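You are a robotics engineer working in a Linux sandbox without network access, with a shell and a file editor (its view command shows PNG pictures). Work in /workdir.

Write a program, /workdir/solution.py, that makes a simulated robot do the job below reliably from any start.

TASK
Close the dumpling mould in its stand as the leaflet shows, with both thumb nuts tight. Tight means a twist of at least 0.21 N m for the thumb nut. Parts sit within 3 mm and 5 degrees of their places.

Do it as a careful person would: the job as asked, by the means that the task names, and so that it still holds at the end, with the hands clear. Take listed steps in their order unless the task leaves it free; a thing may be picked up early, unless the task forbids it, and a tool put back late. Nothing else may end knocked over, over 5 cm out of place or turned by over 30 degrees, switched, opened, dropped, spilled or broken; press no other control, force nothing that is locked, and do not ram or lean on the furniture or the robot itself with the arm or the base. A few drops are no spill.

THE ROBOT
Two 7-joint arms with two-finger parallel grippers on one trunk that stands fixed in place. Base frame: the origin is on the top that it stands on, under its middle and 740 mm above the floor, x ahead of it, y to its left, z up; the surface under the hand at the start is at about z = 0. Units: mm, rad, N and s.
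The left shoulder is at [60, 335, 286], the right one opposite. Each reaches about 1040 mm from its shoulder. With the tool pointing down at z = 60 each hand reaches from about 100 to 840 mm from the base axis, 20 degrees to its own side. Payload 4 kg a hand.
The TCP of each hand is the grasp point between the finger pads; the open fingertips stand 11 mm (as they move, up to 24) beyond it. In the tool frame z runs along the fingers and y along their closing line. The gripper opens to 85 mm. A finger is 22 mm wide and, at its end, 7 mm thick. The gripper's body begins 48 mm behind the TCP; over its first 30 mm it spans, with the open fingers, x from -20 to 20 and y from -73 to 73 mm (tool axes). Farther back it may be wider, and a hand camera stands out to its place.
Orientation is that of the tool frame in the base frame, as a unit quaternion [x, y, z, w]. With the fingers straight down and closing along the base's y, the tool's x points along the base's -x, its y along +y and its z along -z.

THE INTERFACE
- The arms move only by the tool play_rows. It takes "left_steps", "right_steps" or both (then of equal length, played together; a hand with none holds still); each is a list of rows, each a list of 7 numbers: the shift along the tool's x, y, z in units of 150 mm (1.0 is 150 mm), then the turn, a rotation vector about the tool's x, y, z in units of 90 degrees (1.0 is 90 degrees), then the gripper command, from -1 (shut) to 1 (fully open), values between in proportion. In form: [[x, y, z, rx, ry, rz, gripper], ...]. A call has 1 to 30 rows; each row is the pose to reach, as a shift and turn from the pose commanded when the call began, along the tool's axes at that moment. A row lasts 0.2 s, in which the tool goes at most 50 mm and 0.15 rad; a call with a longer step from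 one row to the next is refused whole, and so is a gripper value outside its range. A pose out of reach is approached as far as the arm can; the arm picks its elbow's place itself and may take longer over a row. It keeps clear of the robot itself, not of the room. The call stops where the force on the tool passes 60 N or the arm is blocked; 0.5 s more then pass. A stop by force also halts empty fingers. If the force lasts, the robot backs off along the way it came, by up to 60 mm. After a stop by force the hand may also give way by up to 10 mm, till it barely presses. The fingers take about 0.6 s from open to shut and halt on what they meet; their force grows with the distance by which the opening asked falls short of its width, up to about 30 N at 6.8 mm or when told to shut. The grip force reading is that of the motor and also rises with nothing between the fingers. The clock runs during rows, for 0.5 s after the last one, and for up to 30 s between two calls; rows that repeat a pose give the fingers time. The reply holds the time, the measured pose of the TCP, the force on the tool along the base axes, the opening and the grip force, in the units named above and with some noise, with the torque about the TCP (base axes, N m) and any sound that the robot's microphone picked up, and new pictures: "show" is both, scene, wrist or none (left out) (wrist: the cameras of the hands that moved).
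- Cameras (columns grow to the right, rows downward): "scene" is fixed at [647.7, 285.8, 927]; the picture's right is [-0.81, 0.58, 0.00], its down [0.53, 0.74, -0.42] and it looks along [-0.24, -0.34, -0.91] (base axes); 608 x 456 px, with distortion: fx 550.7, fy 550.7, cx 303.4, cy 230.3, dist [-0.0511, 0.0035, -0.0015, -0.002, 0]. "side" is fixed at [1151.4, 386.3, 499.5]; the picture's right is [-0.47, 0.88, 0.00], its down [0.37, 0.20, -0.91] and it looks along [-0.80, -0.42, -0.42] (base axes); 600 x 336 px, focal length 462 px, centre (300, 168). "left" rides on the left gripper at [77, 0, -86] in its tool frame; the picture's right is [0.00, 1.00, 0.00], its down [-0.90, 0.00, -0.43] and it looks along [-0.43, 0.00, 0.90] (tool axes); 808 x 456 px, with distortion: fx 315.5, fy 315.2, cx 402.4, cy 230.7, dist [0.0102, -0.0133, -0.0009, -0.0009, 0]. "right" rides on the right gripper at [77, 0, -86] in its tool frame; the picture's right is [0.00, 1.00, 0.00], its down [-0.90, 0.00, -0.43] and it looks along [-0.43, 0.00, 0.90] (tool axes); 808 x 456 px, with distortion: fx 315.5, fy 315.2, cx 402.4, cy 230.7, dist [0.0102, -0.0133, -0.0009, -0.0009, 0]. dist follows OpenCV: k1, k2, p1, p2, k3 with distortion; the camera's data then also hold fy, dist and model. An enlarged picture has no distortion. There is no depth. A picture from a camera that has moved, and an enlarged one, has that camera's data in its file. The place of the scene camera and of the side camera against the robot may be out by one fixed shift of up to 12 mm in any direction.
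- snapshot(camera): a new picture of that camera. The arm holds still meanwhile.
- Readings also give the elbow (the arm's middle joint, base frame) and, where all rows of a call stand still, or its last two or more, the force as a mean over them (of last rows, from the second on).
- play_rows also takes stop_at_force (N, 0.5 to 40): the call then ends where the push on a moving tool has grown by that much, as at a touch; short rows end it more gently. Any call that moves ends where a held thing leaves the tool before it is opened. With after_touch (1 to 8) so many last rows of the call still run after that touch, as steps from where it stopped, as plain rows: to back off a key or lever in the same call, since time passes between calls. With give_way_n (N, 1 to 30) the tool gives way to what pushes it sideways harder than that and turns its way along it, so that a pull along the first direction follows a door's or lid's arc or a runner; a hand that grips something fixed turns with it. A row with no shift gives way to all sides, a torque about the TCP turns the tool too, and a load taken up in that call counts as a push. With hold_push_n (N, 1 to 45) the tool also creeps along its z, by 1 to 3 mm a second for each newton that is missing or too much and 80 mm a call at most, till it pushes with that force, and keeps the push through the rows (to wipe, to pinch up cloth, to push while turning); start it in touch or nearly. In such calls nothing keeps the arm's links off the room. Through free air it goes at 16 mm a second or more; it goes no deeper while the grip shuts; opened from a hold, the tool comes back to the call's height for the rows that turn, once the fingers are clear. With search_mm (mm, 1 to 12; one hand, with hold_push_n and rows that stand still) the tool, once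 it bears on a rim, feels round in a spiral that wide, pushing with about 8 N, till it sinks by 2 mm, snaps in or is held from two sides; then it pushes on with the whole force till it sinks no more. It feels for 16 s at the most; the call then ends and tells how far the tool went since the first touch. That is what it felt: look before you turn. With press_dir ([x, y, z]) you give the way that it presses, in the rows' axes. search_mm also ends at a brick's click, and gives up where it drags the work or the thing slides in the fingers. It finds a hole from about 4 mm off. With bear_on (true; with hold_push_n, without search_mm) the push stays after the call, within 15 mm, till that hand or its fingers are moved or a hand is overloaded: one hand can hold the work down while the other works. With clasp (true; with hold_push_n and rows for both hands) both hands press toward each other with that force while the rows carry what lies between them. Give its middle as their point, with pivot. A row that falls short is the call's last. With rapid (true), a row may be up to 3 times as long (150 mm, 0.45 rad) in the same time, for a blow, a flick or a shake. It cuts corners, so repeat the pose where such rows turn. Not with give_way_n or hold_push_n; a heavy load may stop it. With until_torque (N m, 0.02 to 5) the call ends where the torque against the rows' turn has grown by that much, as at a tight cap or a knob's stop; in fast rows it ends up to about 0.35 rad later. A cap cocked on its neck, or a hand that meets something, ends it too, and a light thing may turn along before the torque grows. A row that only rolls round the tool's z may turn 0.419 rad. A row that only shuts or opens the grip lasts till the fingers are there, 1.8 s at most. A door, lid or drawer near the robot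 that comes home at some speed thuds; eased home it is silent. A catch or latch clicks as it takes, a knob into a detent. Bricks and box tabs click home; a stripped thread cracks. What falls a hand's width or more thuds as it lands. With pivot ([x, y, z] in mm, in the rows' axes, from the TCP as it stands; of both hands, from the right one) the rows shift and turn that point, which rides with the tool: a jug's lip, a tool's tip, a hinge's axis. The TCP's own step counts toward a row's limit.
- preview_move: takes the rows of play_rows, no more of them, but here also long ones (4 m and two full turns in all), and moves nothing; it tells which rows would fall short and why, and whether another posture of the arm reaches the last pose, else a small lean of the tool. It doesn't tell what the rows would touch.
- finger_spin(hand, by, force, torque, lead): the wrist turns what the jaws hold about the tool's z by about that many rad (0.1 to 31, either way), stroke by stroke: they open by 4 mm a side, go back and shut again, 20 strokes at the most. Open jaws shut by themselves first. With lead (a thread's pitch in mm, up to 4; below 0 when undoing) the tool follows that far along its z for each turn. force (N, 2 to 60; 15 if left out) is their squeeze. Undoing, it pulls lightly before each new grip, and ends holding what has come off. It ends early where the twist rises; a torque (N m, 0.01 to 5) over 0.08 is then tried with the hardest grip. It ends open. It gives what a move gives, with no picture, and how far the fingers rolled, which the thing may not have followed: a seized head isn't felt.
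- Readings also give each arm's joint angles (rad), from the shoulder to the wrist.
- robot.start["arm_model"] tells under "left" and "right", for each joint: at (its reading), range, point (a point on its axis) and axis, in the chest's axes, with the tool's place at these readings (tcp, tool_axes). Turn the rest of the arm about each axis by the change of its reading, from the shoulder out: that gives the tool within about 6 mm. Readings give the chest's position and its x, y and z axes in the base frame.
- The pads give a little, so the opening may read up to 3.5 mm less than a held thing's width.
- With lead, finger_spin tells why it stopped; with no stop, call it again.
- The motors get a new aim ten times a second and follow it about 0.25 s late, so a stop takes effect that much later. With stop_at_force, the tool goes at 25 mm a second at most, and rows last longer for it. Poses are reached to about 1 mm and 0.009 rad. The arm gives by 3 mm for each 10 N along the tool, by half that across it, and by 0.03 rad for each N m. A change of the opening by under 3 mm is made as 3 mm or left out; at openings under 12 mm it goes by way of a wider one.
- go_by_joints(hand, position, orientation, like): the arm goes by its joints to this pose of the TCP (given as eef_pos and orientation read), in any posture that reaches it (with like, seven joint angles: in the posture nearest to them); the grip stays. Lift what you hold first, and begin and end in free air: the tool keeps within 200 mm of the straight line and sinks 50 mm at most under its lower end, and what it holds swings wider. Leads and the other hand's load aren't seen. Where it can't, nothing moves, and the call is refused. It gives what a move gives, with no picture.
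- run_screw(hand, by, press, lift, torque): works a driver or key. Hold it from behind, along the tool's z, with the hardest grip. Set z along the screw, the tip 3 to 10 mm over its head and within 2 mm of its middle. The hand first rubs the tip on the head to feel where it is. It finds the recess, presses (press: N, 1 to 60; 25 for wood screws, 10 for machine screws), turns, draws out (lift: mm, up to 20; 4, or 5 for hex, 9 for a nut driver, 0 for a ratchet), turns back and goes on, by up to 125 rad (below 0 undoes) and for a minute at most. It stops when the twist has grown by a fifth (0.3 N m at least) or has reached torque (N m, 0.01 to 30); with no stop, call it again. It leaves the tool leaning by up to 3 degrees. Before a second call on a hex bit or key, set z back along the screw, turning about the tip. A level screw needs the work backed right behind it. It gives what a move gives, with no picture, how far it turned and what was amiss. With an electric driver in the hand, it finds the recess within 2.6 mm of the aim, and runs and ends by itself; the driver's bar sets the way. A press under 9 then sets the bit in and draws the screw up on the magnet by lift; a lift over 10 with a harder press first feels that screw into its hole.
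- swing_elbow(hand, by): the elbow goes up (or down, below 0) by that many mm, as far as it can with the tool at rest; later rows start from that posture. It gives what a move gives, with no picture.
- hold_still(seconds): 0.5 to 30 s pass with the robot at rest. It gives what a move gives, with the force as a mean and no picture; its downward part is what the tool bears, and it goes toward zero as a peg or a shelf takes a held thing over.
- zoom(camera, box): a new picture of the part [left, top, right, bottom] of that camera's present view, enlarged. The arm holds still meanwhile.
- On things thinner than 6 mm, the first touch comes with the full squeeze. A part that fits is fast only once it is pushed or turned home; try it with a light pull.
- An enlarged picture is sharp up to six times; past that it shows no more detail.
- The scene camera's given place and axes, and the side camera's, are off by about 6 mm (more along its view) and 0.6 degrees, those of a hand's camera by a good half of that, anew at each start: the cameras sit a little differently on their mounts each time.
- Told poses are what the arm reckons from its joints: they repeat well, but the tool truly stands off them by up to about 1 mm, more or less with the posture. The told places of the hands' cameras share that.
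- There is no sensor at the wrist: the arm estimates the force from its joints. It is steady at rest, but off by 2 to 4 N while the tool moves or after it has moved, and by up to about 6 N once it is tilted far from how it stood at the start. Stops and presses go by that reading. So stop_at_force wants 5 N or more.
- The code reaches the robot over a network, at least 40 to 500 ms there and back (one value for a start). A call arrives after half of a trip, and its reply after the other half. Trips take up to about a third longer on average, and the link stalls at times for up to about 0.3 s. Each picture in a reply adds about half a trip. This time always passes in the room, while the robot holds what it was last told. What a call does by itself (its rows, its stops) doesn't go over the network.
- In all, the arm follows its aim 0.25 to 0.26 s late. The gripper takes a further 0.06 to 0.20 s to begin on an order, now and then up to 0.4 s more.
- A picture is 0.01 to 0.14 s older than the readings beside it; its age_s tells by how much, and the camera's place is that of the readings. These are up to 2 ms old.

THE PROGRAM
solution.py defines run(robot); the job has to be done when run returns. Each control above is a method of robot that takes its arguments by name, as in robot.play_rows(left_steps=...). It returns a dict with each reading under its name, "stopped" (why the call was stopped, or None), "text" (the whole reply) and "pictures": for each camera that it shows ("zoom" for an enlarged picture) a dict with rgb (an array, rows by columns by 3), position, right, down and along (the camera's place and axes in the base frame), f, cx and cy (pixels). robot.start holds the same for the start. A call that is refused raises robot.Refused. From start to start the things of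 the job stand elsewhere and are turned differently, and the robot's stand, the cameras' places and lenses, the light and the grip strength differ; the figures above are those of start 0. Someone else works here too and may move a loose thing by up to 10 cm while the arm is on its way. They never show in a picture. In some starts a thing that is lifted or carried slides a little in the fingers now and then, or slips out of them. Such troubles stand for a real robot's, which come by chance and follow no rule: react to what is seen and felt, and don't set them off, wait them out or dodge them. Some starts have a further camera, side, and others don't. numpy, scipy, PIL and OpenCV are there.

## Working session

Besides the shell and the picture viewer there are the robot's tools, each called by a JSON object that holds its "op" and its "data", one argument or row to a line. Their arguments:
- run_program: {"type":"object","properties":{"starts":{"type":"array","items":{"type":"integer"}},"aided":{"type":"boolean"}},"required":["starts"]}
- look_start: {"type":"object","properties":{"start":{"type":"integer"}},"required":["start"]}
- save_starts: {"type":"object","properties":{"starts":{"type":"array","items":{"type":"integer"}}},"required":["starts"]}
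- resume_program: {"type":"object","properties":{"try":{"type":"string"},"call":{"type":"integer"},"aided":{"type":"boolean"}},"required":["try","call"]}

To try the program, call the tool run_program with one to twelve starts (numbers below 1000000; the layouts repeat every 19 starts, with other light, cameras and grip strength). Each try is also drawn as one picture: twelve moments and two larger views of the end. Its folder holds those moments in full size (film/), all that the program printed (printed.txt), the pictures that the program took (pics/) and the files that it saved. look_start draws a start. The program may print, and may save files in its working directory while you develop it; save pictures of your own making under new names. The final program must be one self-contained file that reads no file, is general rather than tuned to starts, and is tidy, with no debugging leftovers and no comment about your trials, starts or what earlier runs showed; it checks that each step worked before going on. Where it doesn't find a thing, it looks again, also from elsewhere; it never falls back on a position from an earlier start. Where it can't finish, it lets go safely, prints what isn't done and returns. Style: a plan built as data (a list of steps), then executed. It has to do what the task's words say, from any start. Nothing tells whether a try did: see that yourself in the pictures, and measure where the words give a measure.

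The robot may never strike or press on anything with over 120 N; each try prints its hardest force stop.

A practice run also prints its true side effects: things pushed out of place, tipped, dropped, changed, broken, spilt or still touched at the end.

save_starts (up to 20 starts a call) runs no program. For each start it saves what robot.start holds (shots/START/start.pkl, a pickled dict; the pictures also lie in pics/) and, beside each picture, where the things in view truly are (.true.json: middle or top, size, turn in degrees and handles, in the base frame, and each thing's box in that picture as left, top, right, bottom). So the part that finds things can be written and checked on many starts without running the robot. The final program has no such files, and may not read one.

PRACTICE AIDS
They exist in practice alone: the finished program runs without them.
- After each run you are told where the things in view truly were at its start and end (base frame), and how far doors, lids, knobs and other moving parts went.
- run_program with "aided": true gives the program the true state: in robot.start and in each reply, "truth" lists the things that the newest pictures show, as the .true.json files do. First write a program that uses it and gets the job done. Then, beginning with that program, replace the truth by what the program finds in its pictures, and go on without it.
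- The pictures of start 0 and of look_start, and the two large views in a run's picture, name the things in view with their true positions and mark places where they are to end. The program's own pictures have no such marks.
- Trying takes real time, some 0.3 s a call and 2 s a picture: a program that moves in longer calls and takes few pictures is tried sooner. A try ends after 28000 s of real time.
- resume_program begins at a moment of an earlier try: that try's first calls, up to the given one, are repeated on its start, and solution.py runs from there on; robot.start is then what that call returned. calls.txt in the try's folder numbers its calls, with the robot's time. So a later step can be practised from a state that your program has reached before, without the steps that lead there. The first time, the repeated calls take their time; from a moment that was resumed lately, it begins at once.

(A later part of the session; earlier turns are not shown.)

View /workdir/pics/m0.png

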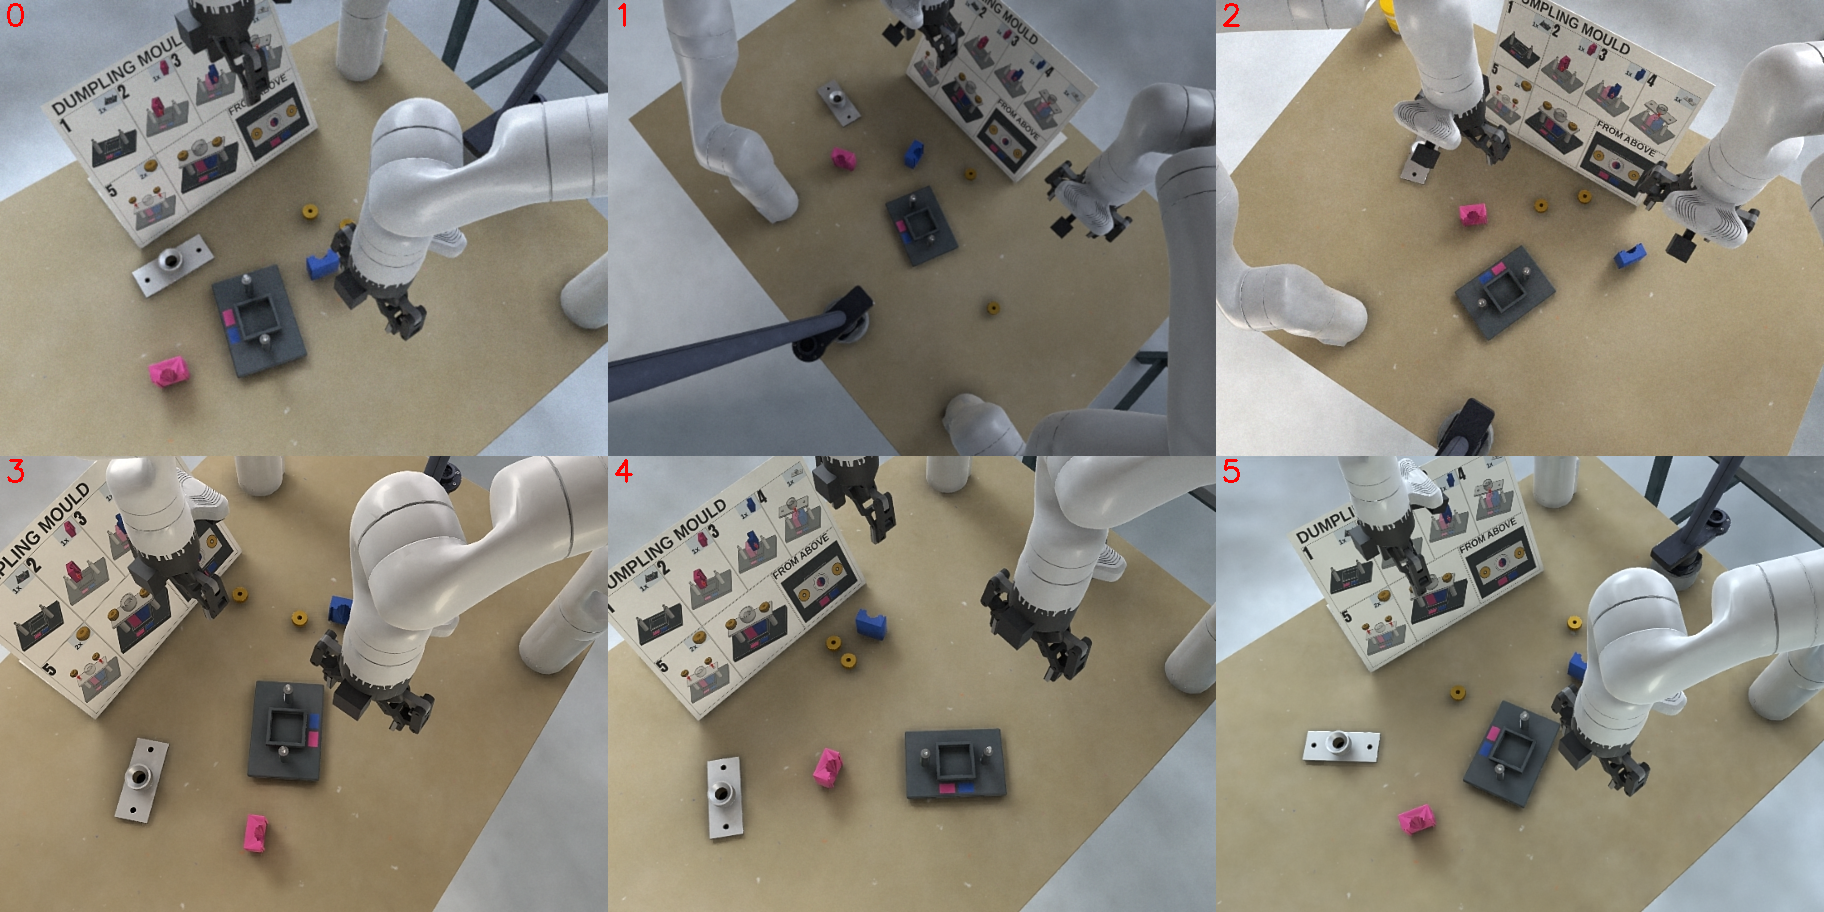

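View /workdir/pics/m6.png

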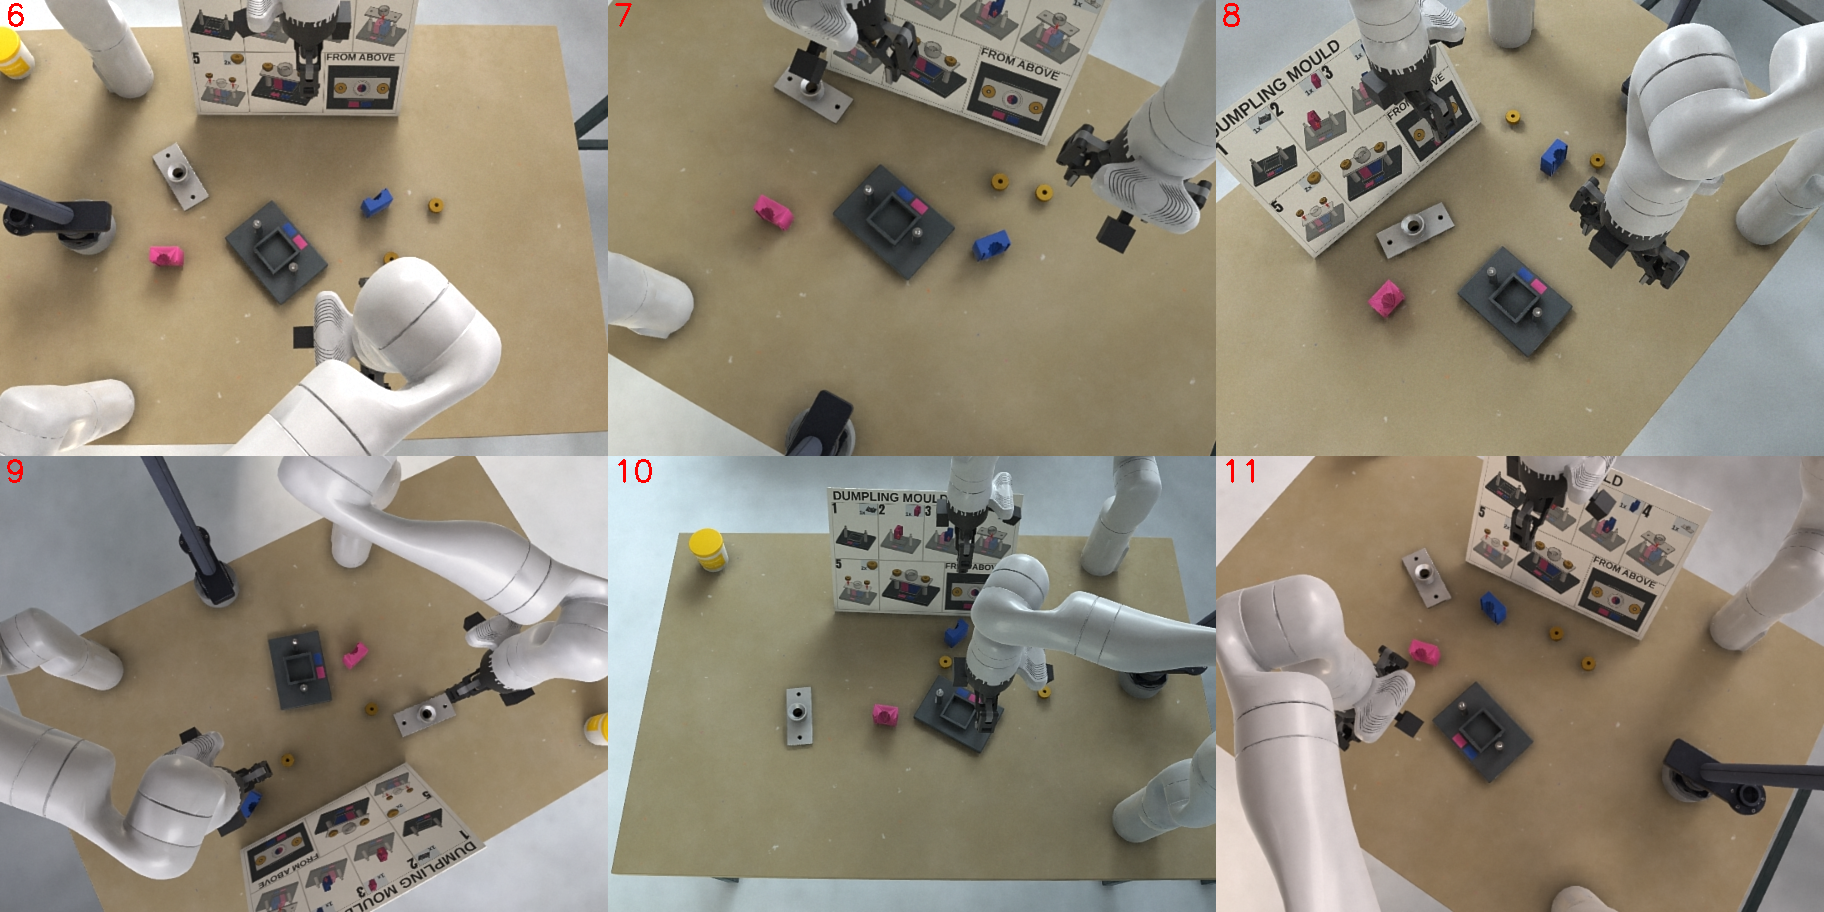

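View /workdir/pics/m12.png

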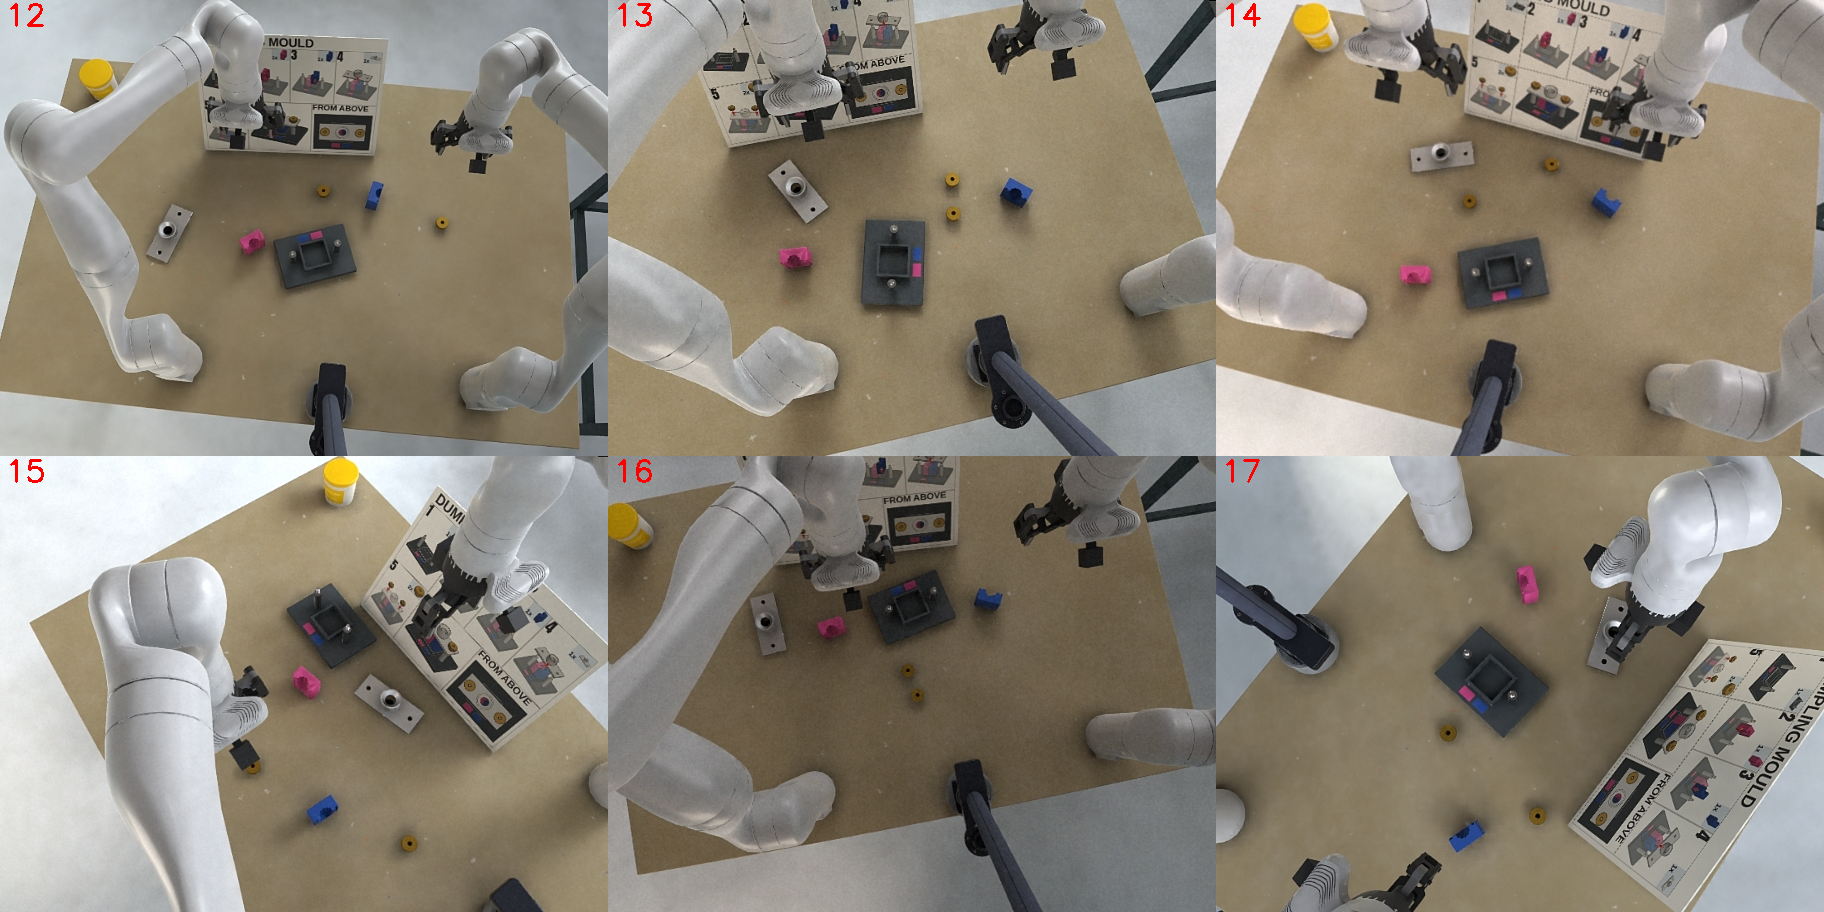

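```bash
cd /workdir; cat > solution.py <<'EOF'
import numpy as np, cv2
def save(name, r):
    p = r["pictures"]["zoom"]
    cv2.imwrite(name+".png", p["rgb"][:,:,::-1])
    print(name, p["rgb"].shape, {k:v for k,v in p.items() if k!="rgb"})
def run(robot):
    print([m for m in dir(robot) if not m.startswith("_")])
    print(robot.start.get("truth"))
    r = robot.zoom(camera="side", box=[40,50,250,250]); save("z_side_leaflet", r); print(r["text"])
    save("z_s1", robot.zoom(camera="scene", box=[80,85,200,185]))
    save("z_s2", robot.zoom(camera="scene", box=[120,40,240,140]))
    save("z_s3", robot.zoom(camera="scene", box=[100,145,200,245]))
    save("z_s4", robot.zoom(camera="scene", box=[160,110,260,210]))
    save("z_s5", robot.zoom(camera="scene", box=[220,80,320,180]))
    save("z_r1", robot.zoom(camera="right", box=[60,80,280,220]))
    save("z_r2", robot.zoom(camera="right", box=[130,200,300,310]))
    save("z_r3", robot.zoom(camera="right", box=[20,0,260,110]))
    save("z_r4", robot.zoom(camera="right", box=[270,130,390,330]))
    save("z_r5", robot.zoom(camera="right", box=[460,170,620,290]))
    save("z_r6", robot.zoom(camera="right", box=[500,90,620,180]))
    save("z_r7", robot.zoom(camera="right", box=[370,220,470,320]))
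    save("z_l1", robot.zoom(camera="left", box=[205,180,385,320]))
    save("z_l2", robot.zoom(camera="left", box=[260,325,360,410]))
    save("z_l3", robot.zoom(camera="left", box=[110,0,240,110]))
    save("z_sd1", robot.zoom(camera="side", box=[215,190,335,295]))
    save("z_sd2", robot.zoom(camera="side", box=[170,255,270,330]))
    save("z_sd3", robot.zoom(camera="side", box=[255,170,335,230]))
    save("z_sd4", robot.zoom(camera="side", box=[125,210,225,285]))
EOF
```

```text
(no output)
```

{"op": "run_program", "data": {
  "starts": [0],
  "aided": true
}}

```text
start 0: the program ran to its end; ended at 5 s after 20 calls; force stops 0; side effects: none; picture: runs/002_start0/film.png
truly, at the start (base frame, mm): mould stand middle [545.0, 20.0, 41.0], turned 73.0 degrees; pink mould half middle [711.0, 18.0, 26.0], turned 73.0 degrees; blue mould half middle [402.0, 8.0, 26.0], turned -103.0 degrees; funnel plate middle [613.0, -150.0, 16.0], turned 179.0 degrees; thumb nut middle [355.0, -93.0, 9.0], turned -91.0 degrees; thumb nut middle [318.0, -29.0, 9.0], turned 61.0 degrees; leaflet middle [444.0, -324.0, 133.0], turned -176.0 degrees
truly, at the end (base frame, mm): mould stand middle [545.0, 20.0, 41.0], turned 73.0 degrees; pink mould half middle [711.0, 18.0, 26.0], turned 73.0 degrees; blue mould half middle [402.0, 8.0, 26.0], turned -103.0 degrees; funnel plate middle [613.0, -150.0, 16.0], turned 179.0 degrees; thumb nut middle [355.0, -93.0, 9.0], turned -91.0 degrees; thumb nut middle [318.0, -29.0, 9.0], turned 61.0 degrees; leaflet middle [444.0, -324.0, 133.0], turned -176.0 degrees
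02 , 1.    , 0.0011]), 'down': array([ 0.9019, -0.0023,  0.4318]), 'along': array([ 4.318e-01,  1.000e-04, -9.019e-01]), 'f': 1195.6, 'cx': -117.6, 'cy': 229.9, 'age_s': 0.031}
z_r6 (455, 808, 3) {'position': array([ 346.8, -180.5,  432.7]), 'right': array([0.0019, 1.    , 0.0011]), 'down': array([ 0.9019, -0.0023,  0.4318]), 'along': array([ 4.318e-01,  1.000e-04, -9.019e-01]), 'f': 1596.5, 'cx': -393.4, 'cy': 711.2, 'age_s': 0.024}
z_r7 (455, 808, 3) {'position': array([ 346.8, -180.5,  432.7]), 'right': array([0.0019, 1.    , 0.0011]), 'down': array([ 0.9019, -0.0023,  0.4318]), 'along': array([ 4.318e-01,  1.000e-04, -9.019e-01]), 'f': 1435.6, 'cx': 323.8, 'cy': 48.6, 'age_s': 0.04}
z_l1 (455, 808, 3) {'position': array([359.6, 146.8, 331.5]), 'right': array([ 1.6e-03,  1.0e+00, -3.0e-04]), 'down': array([ 0.9027, -0.0014,  0.4303]), 'along': array([ 4.303e-01, -9.000e-04, -9.027e-01]), 'f': 1025.7, 'cx': 752.0, 'cy': 164.7, 'age_s': 0.032}
z_l2 (455, 808, 3) {'position': array([359.6, 146.8, 331.5]), 'right': array([ 1.6e-03,  1.0e+00, -3.0e-04]), 'down': array([ 0.9027, -0.0014,  0.4303]), 'along': array([ 0.4303, -0.001 , -0.9027]), 'f': 1687.8, 'cx': 896.9, 'cy': -504.2, 'age_s': 0.048}
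z_l3 (455, 808, 3) {'position': array([359.6, 146.8, 331.5]), 'right': array([ 1.6e-03,  1.0e+00, -3.0e-04]), 'down': array([ 0.9027, -0.0014,  0.4303]), 'along': array([ 4.303e-01, -9.000e-04, -9.027e-01]), 'f': 1278.0, 'cx': 1328.2, 'cy': 942.2, 'age_s': 0.051}
z_sd1 (336, 600, 3) {'position': array([1151.4,  386.3,  499.5]), 'right': array([-0.468 ,  0.8837,  0.    ]), 'down': array([ 0.3749,  0.1985, -0.9056]), 'along': array([-0.8003, -0.4238, -0.4242]), 'f': 1477.0, 'cx': 380.0, 'cy': -70.4, 'age_s': 0.044}
z_sd2 (336, 600, 3) {'position': array([1151.4,  386.3,  499.5]), 'right': array([-0.468 ,  0.8837,  0.    ]), 'down': array([ 0.3749,  0.1985, -0.9056]), 'along': array([-0.8003, -0.4238, -0.4242]), 'f': 2067.9, 'cx': 658.4, 'cy': -389.8, 'age_s': 0.026}
z_sd3 (336, 600, 3) {'position': array([1151.4,  386.3,  499.5]), 'right': array([-0.468 ,  0.8837,  0.    ]), 'down': array([ 0.3749,  0.1985, -0.9056]), 'along': array([-0.8003, -0.4238, -0.4242]), 'f': 2584.8, 'cx': 328.0, 'cy': -11.2, 'age_s': 0.043}
z_sd4 (336, 600, 3) {'position': array([1151.4,  386.3,  499.5]), 'right': array([-0.468 ,  0.8837,  0.    ]), 'down': array([ 0.3749,  0.1985, -0.9056]), 'along': array([-0.8003, -0.4238, -0.4242]), 'f': 2067.9, 'cx': 860.0, 'cy': -188.2, 'age_s': 0.025}
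```

```bash
cd /workdir; ls runs/002_start0 runs/002_start0/*/; head -c 3000 runs/002_start0/printed.txt; cat runs/002_start0/calls.txt | head; cd runs/002_start0; python3 -c "
import cv2, numpy as np
def m(names,out,cols=2):
    ims=[cv2.imread(n+'.png') for n in names]
    h=max(i.shape[0] for i in ims); w=max(i.shape[1] for i in ims)
    ims=[cv2.copyMakeBorder(i,0,h-i.shape[0],0,w-i.shape[1],0) for i in ims]
    while len(ims)%cols: ims.append(np.zeros_like(ims[0]))
    cv2.imwrite('/workdir/pics/'+out+'.png',np.vstack([np.hstack(ims[k:k+cols]) for k in range(0,len(ims),cols)]))
m(['z_side_leaflet','z_s1','z_s2','z_s3','z_s4','z_s5'],'a',3)
m(['z_r1','z_r2','z_r3','z_r4'],'b')
m(['z_r5','z_r6','z_r7','z_l1','z_l2','z_l3'],'c')
m(['z_sd1','z_sd2','z_sd3','z_sd4'],'d')
"
```

```text
runs/002_start0:
calls.txt
film
film.png
pics
printed.txt
solution.py
z_l1.png
z_l2.png
z_l3.png
z_r1.png
z_r2.png
z_r3.png
z_r4.png
z_r5.png
z_r6.png
z_r7.png
z_s1.png
z_s2.png
z_s3.png
z_s4.png
z_s5.png
z_sd1.png
z_sd2.png
z_sd3.png
z_sd4.png
z_side_leaflet.png

runs/002_start0/film/:
00_0s.png
01_0s.png
02_0s.png
03_5s.png
04_5s.png
05_5s.png
06_5s.png
07_5s.png
08_5s.png
09_5s.png
10_5s.png
11_5s.png

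runs/002_start0/pics/:
000_left.json
000_left.png
000_right.json
000_right.png
000_scene.json
000_scene.png
000_side.json
000_side.png
001_zoom.json
001_zoom.png
002_zoom.json
002_zoom.png
003_zoom.json
003_zoom.png
004_zoom.json
004_zoom.png
005_zoom.json
005_zoom.png
006_zoom.json
006_zoom.png
007_zoom.json
007_zoom.png
008_zoom.json
008_zoom.png
009_zoom.json
009_zoom.png
010_zoom.json
010_zoom.png
011_zoom.json
011_zoom.png
012_zoom.json
012_zoom.png
013_zoom.json
013_zoom.png
014_zoom.json
014_zoom.png
015_zoom.json
015_zoom.png
016_zoom.json
016_zoom.png
017_zoom.json
017_zoom.png
018_zoom.json
018_zoom.png
019_zoom.json
019_zoom.png
020_zoom.json
020_zoom.png
['Refused', 'start']
[{'name': 'mould stand', 'centre': [545.0, 20.0, 41.0], 'size': [170.0, 120.0, 82.0], 'yaw': 73.0, 'tilt': 0, 'foot_top_z': [0.0, 82.0]}, {'name': 'pink mould half', 'centre': [711.0, 18.0, 26.0], 'size': [28.0, 52.0, 52.0], 'yaw': 73.0, 'tilt': 0, 'foot_top_z': [0.0, 52.0]}, {'name': 'blue mould half', 'centre': [402.0, 8.0, 26.0], 'size': [26.0, 52.0, 52.0], 'yaw': -103.0, 'tilt': 0, 'foot_top_z': [0.0, 52.0]}, {'name': 'funnel plate', 'centre': [613.0, -150.0, 16.0], 'size': [136.0, 56.0, 32.0], 'yaw': 179.0, 'tilt': 0, 'foot_top_z': [0.0, 32.0]}, {'name': 'thumb nut', 'centre': [355.0, -93.0, 9.0], 'size': [30.0, 30.0, 17.0], 'yaw': -91.0, 'tilt': 0, 'foot_top_z': [0.0, 17.0]}, {'name': 'thumb nut', 'centre': [318.0, -29.0, 9.0], 'size': [30.0, 30.0, 17.0], 'yaw': 61.0, 'tilt': 0, 'foot_top_z': [0.0, 17.0]}, {'name': 'leaflet', 'centre': [444.0, -324.0, 133.0], 'size': [420.0, 193.0, 265.0], 'yaw': -176.0, 'tilt': 0, 'foot_top_z': [0.0, 265.0]}]
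z_side_leaflet (336, 600, 3) {'position': array([1151.4,  386.3,  499.5]), 'right': array([-0.468 ,  0.8837,  0.    ]), 'down': array([ 0.3749,  0.1985, -0.9056]), 'along': array([-0.8003, -0.4238, -0.4242]), 'f': 775.4, 'cx': 504.0, 'cy': 198.2, 'age_s': 0.035}
1.68 times; it has an f, cx and cy of its own
z_s1 (454, 608, 3) {'position': array([647.7, 285.8, 927. ]), 'right': array([-0.8128,  0.5826,  0.    ]), 'down': array([ 0.5297,  0.739 , -0.4162]), 'along': array([-0.2425, -0.3383, -0.9093]), 'f': 2474.3, 'cx': 1042.5, 'cy': 658.1, 'age_s': 0.025}
z_s2 (454, 608, 3) {'position': array([647.7, 285.8, 927. ]), 'right': array([-0.8128,  0.5826,  0.    ]), 'down': array([ 0.5297,  0.739 , -0.4162]), 'along': array([-0.2425, -0.3383, -0.9093]), 'f': 2464.2, 'cx': 859.4, 'cy': 858.7, 'age_s': 0.041}
z_s3 (454, 608, 3) {'position': array([647.7, 285.8, 927. ]), 'right': array([-0.8128,  0.5826,  0.    ]), 'down': array([ 0.5297,  0.739 , -0.4162]), 'along': array([-0.2425, -0.3383, -0.9093]), 'f': 2486.6, 'cx': 999.3, 'cy': 386.9, 'age_s': 0.023}
z_s4 (454, 608, 3) {'position': array([647.7, 285.8, 927. ]), 'right': array([-0.8128,  0.5826,  0.    ]), 'down': array([ 0.5297,  0.739 , -0.4162]), 'along': array([-0.2425, -0.3383, -0.9093]), 'f': 2490.7, 'cx': 727.3, 'cy': 545.9, 'age_s': 0.03}
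z_s5 (454, 608, 3) {'position': array([647.7, 285.8, 927. ]), 'right': array([-0.8128,  0.5826,  0.    ]), 'down': array([ 0.5297,  0.739 , -0.4162]), 'along': array([-0.2425, -0.3383, -0.9093]), 'f': 2490.7, 'cx': 455.1, 'cy': 681.7, 'age_s': 0.022}
z_r1 (455, 808, 3) {'position': array([ 346.8, -180.5,  432.7]), 'right': array([0.0019, 1.    , 0.0011]), 'down': array([ 0.9019, -0.0023,  0.4318]), 'along': array([ 4.318e-01,  1.000e-04, -9.019e-01]), 'f': 1015.6, 'cx': 1156.0, 'cy': 488.8, 'age_s': 0.04}
z_r2 (455, 808, 3) {'position': array([ 346.8, -180.5,  432.7]), 'right': array([0.0019, 1.    , 0.0011]), 'down': array([ 0.9019, -0.0023,  0.4318]), 'along': array([ 4.318e-01,  1.000e-04, 1 0.1 s zoom
2 0.4 s zoom
3 0.6 s zoom
4 0.9 s zoom
5 1.1 s zoom
6 1.4 s zoom
7 1.6 s zoom
8 1.9 s zoom
9 2.2 s zoom
10 2.4 s zoom
```

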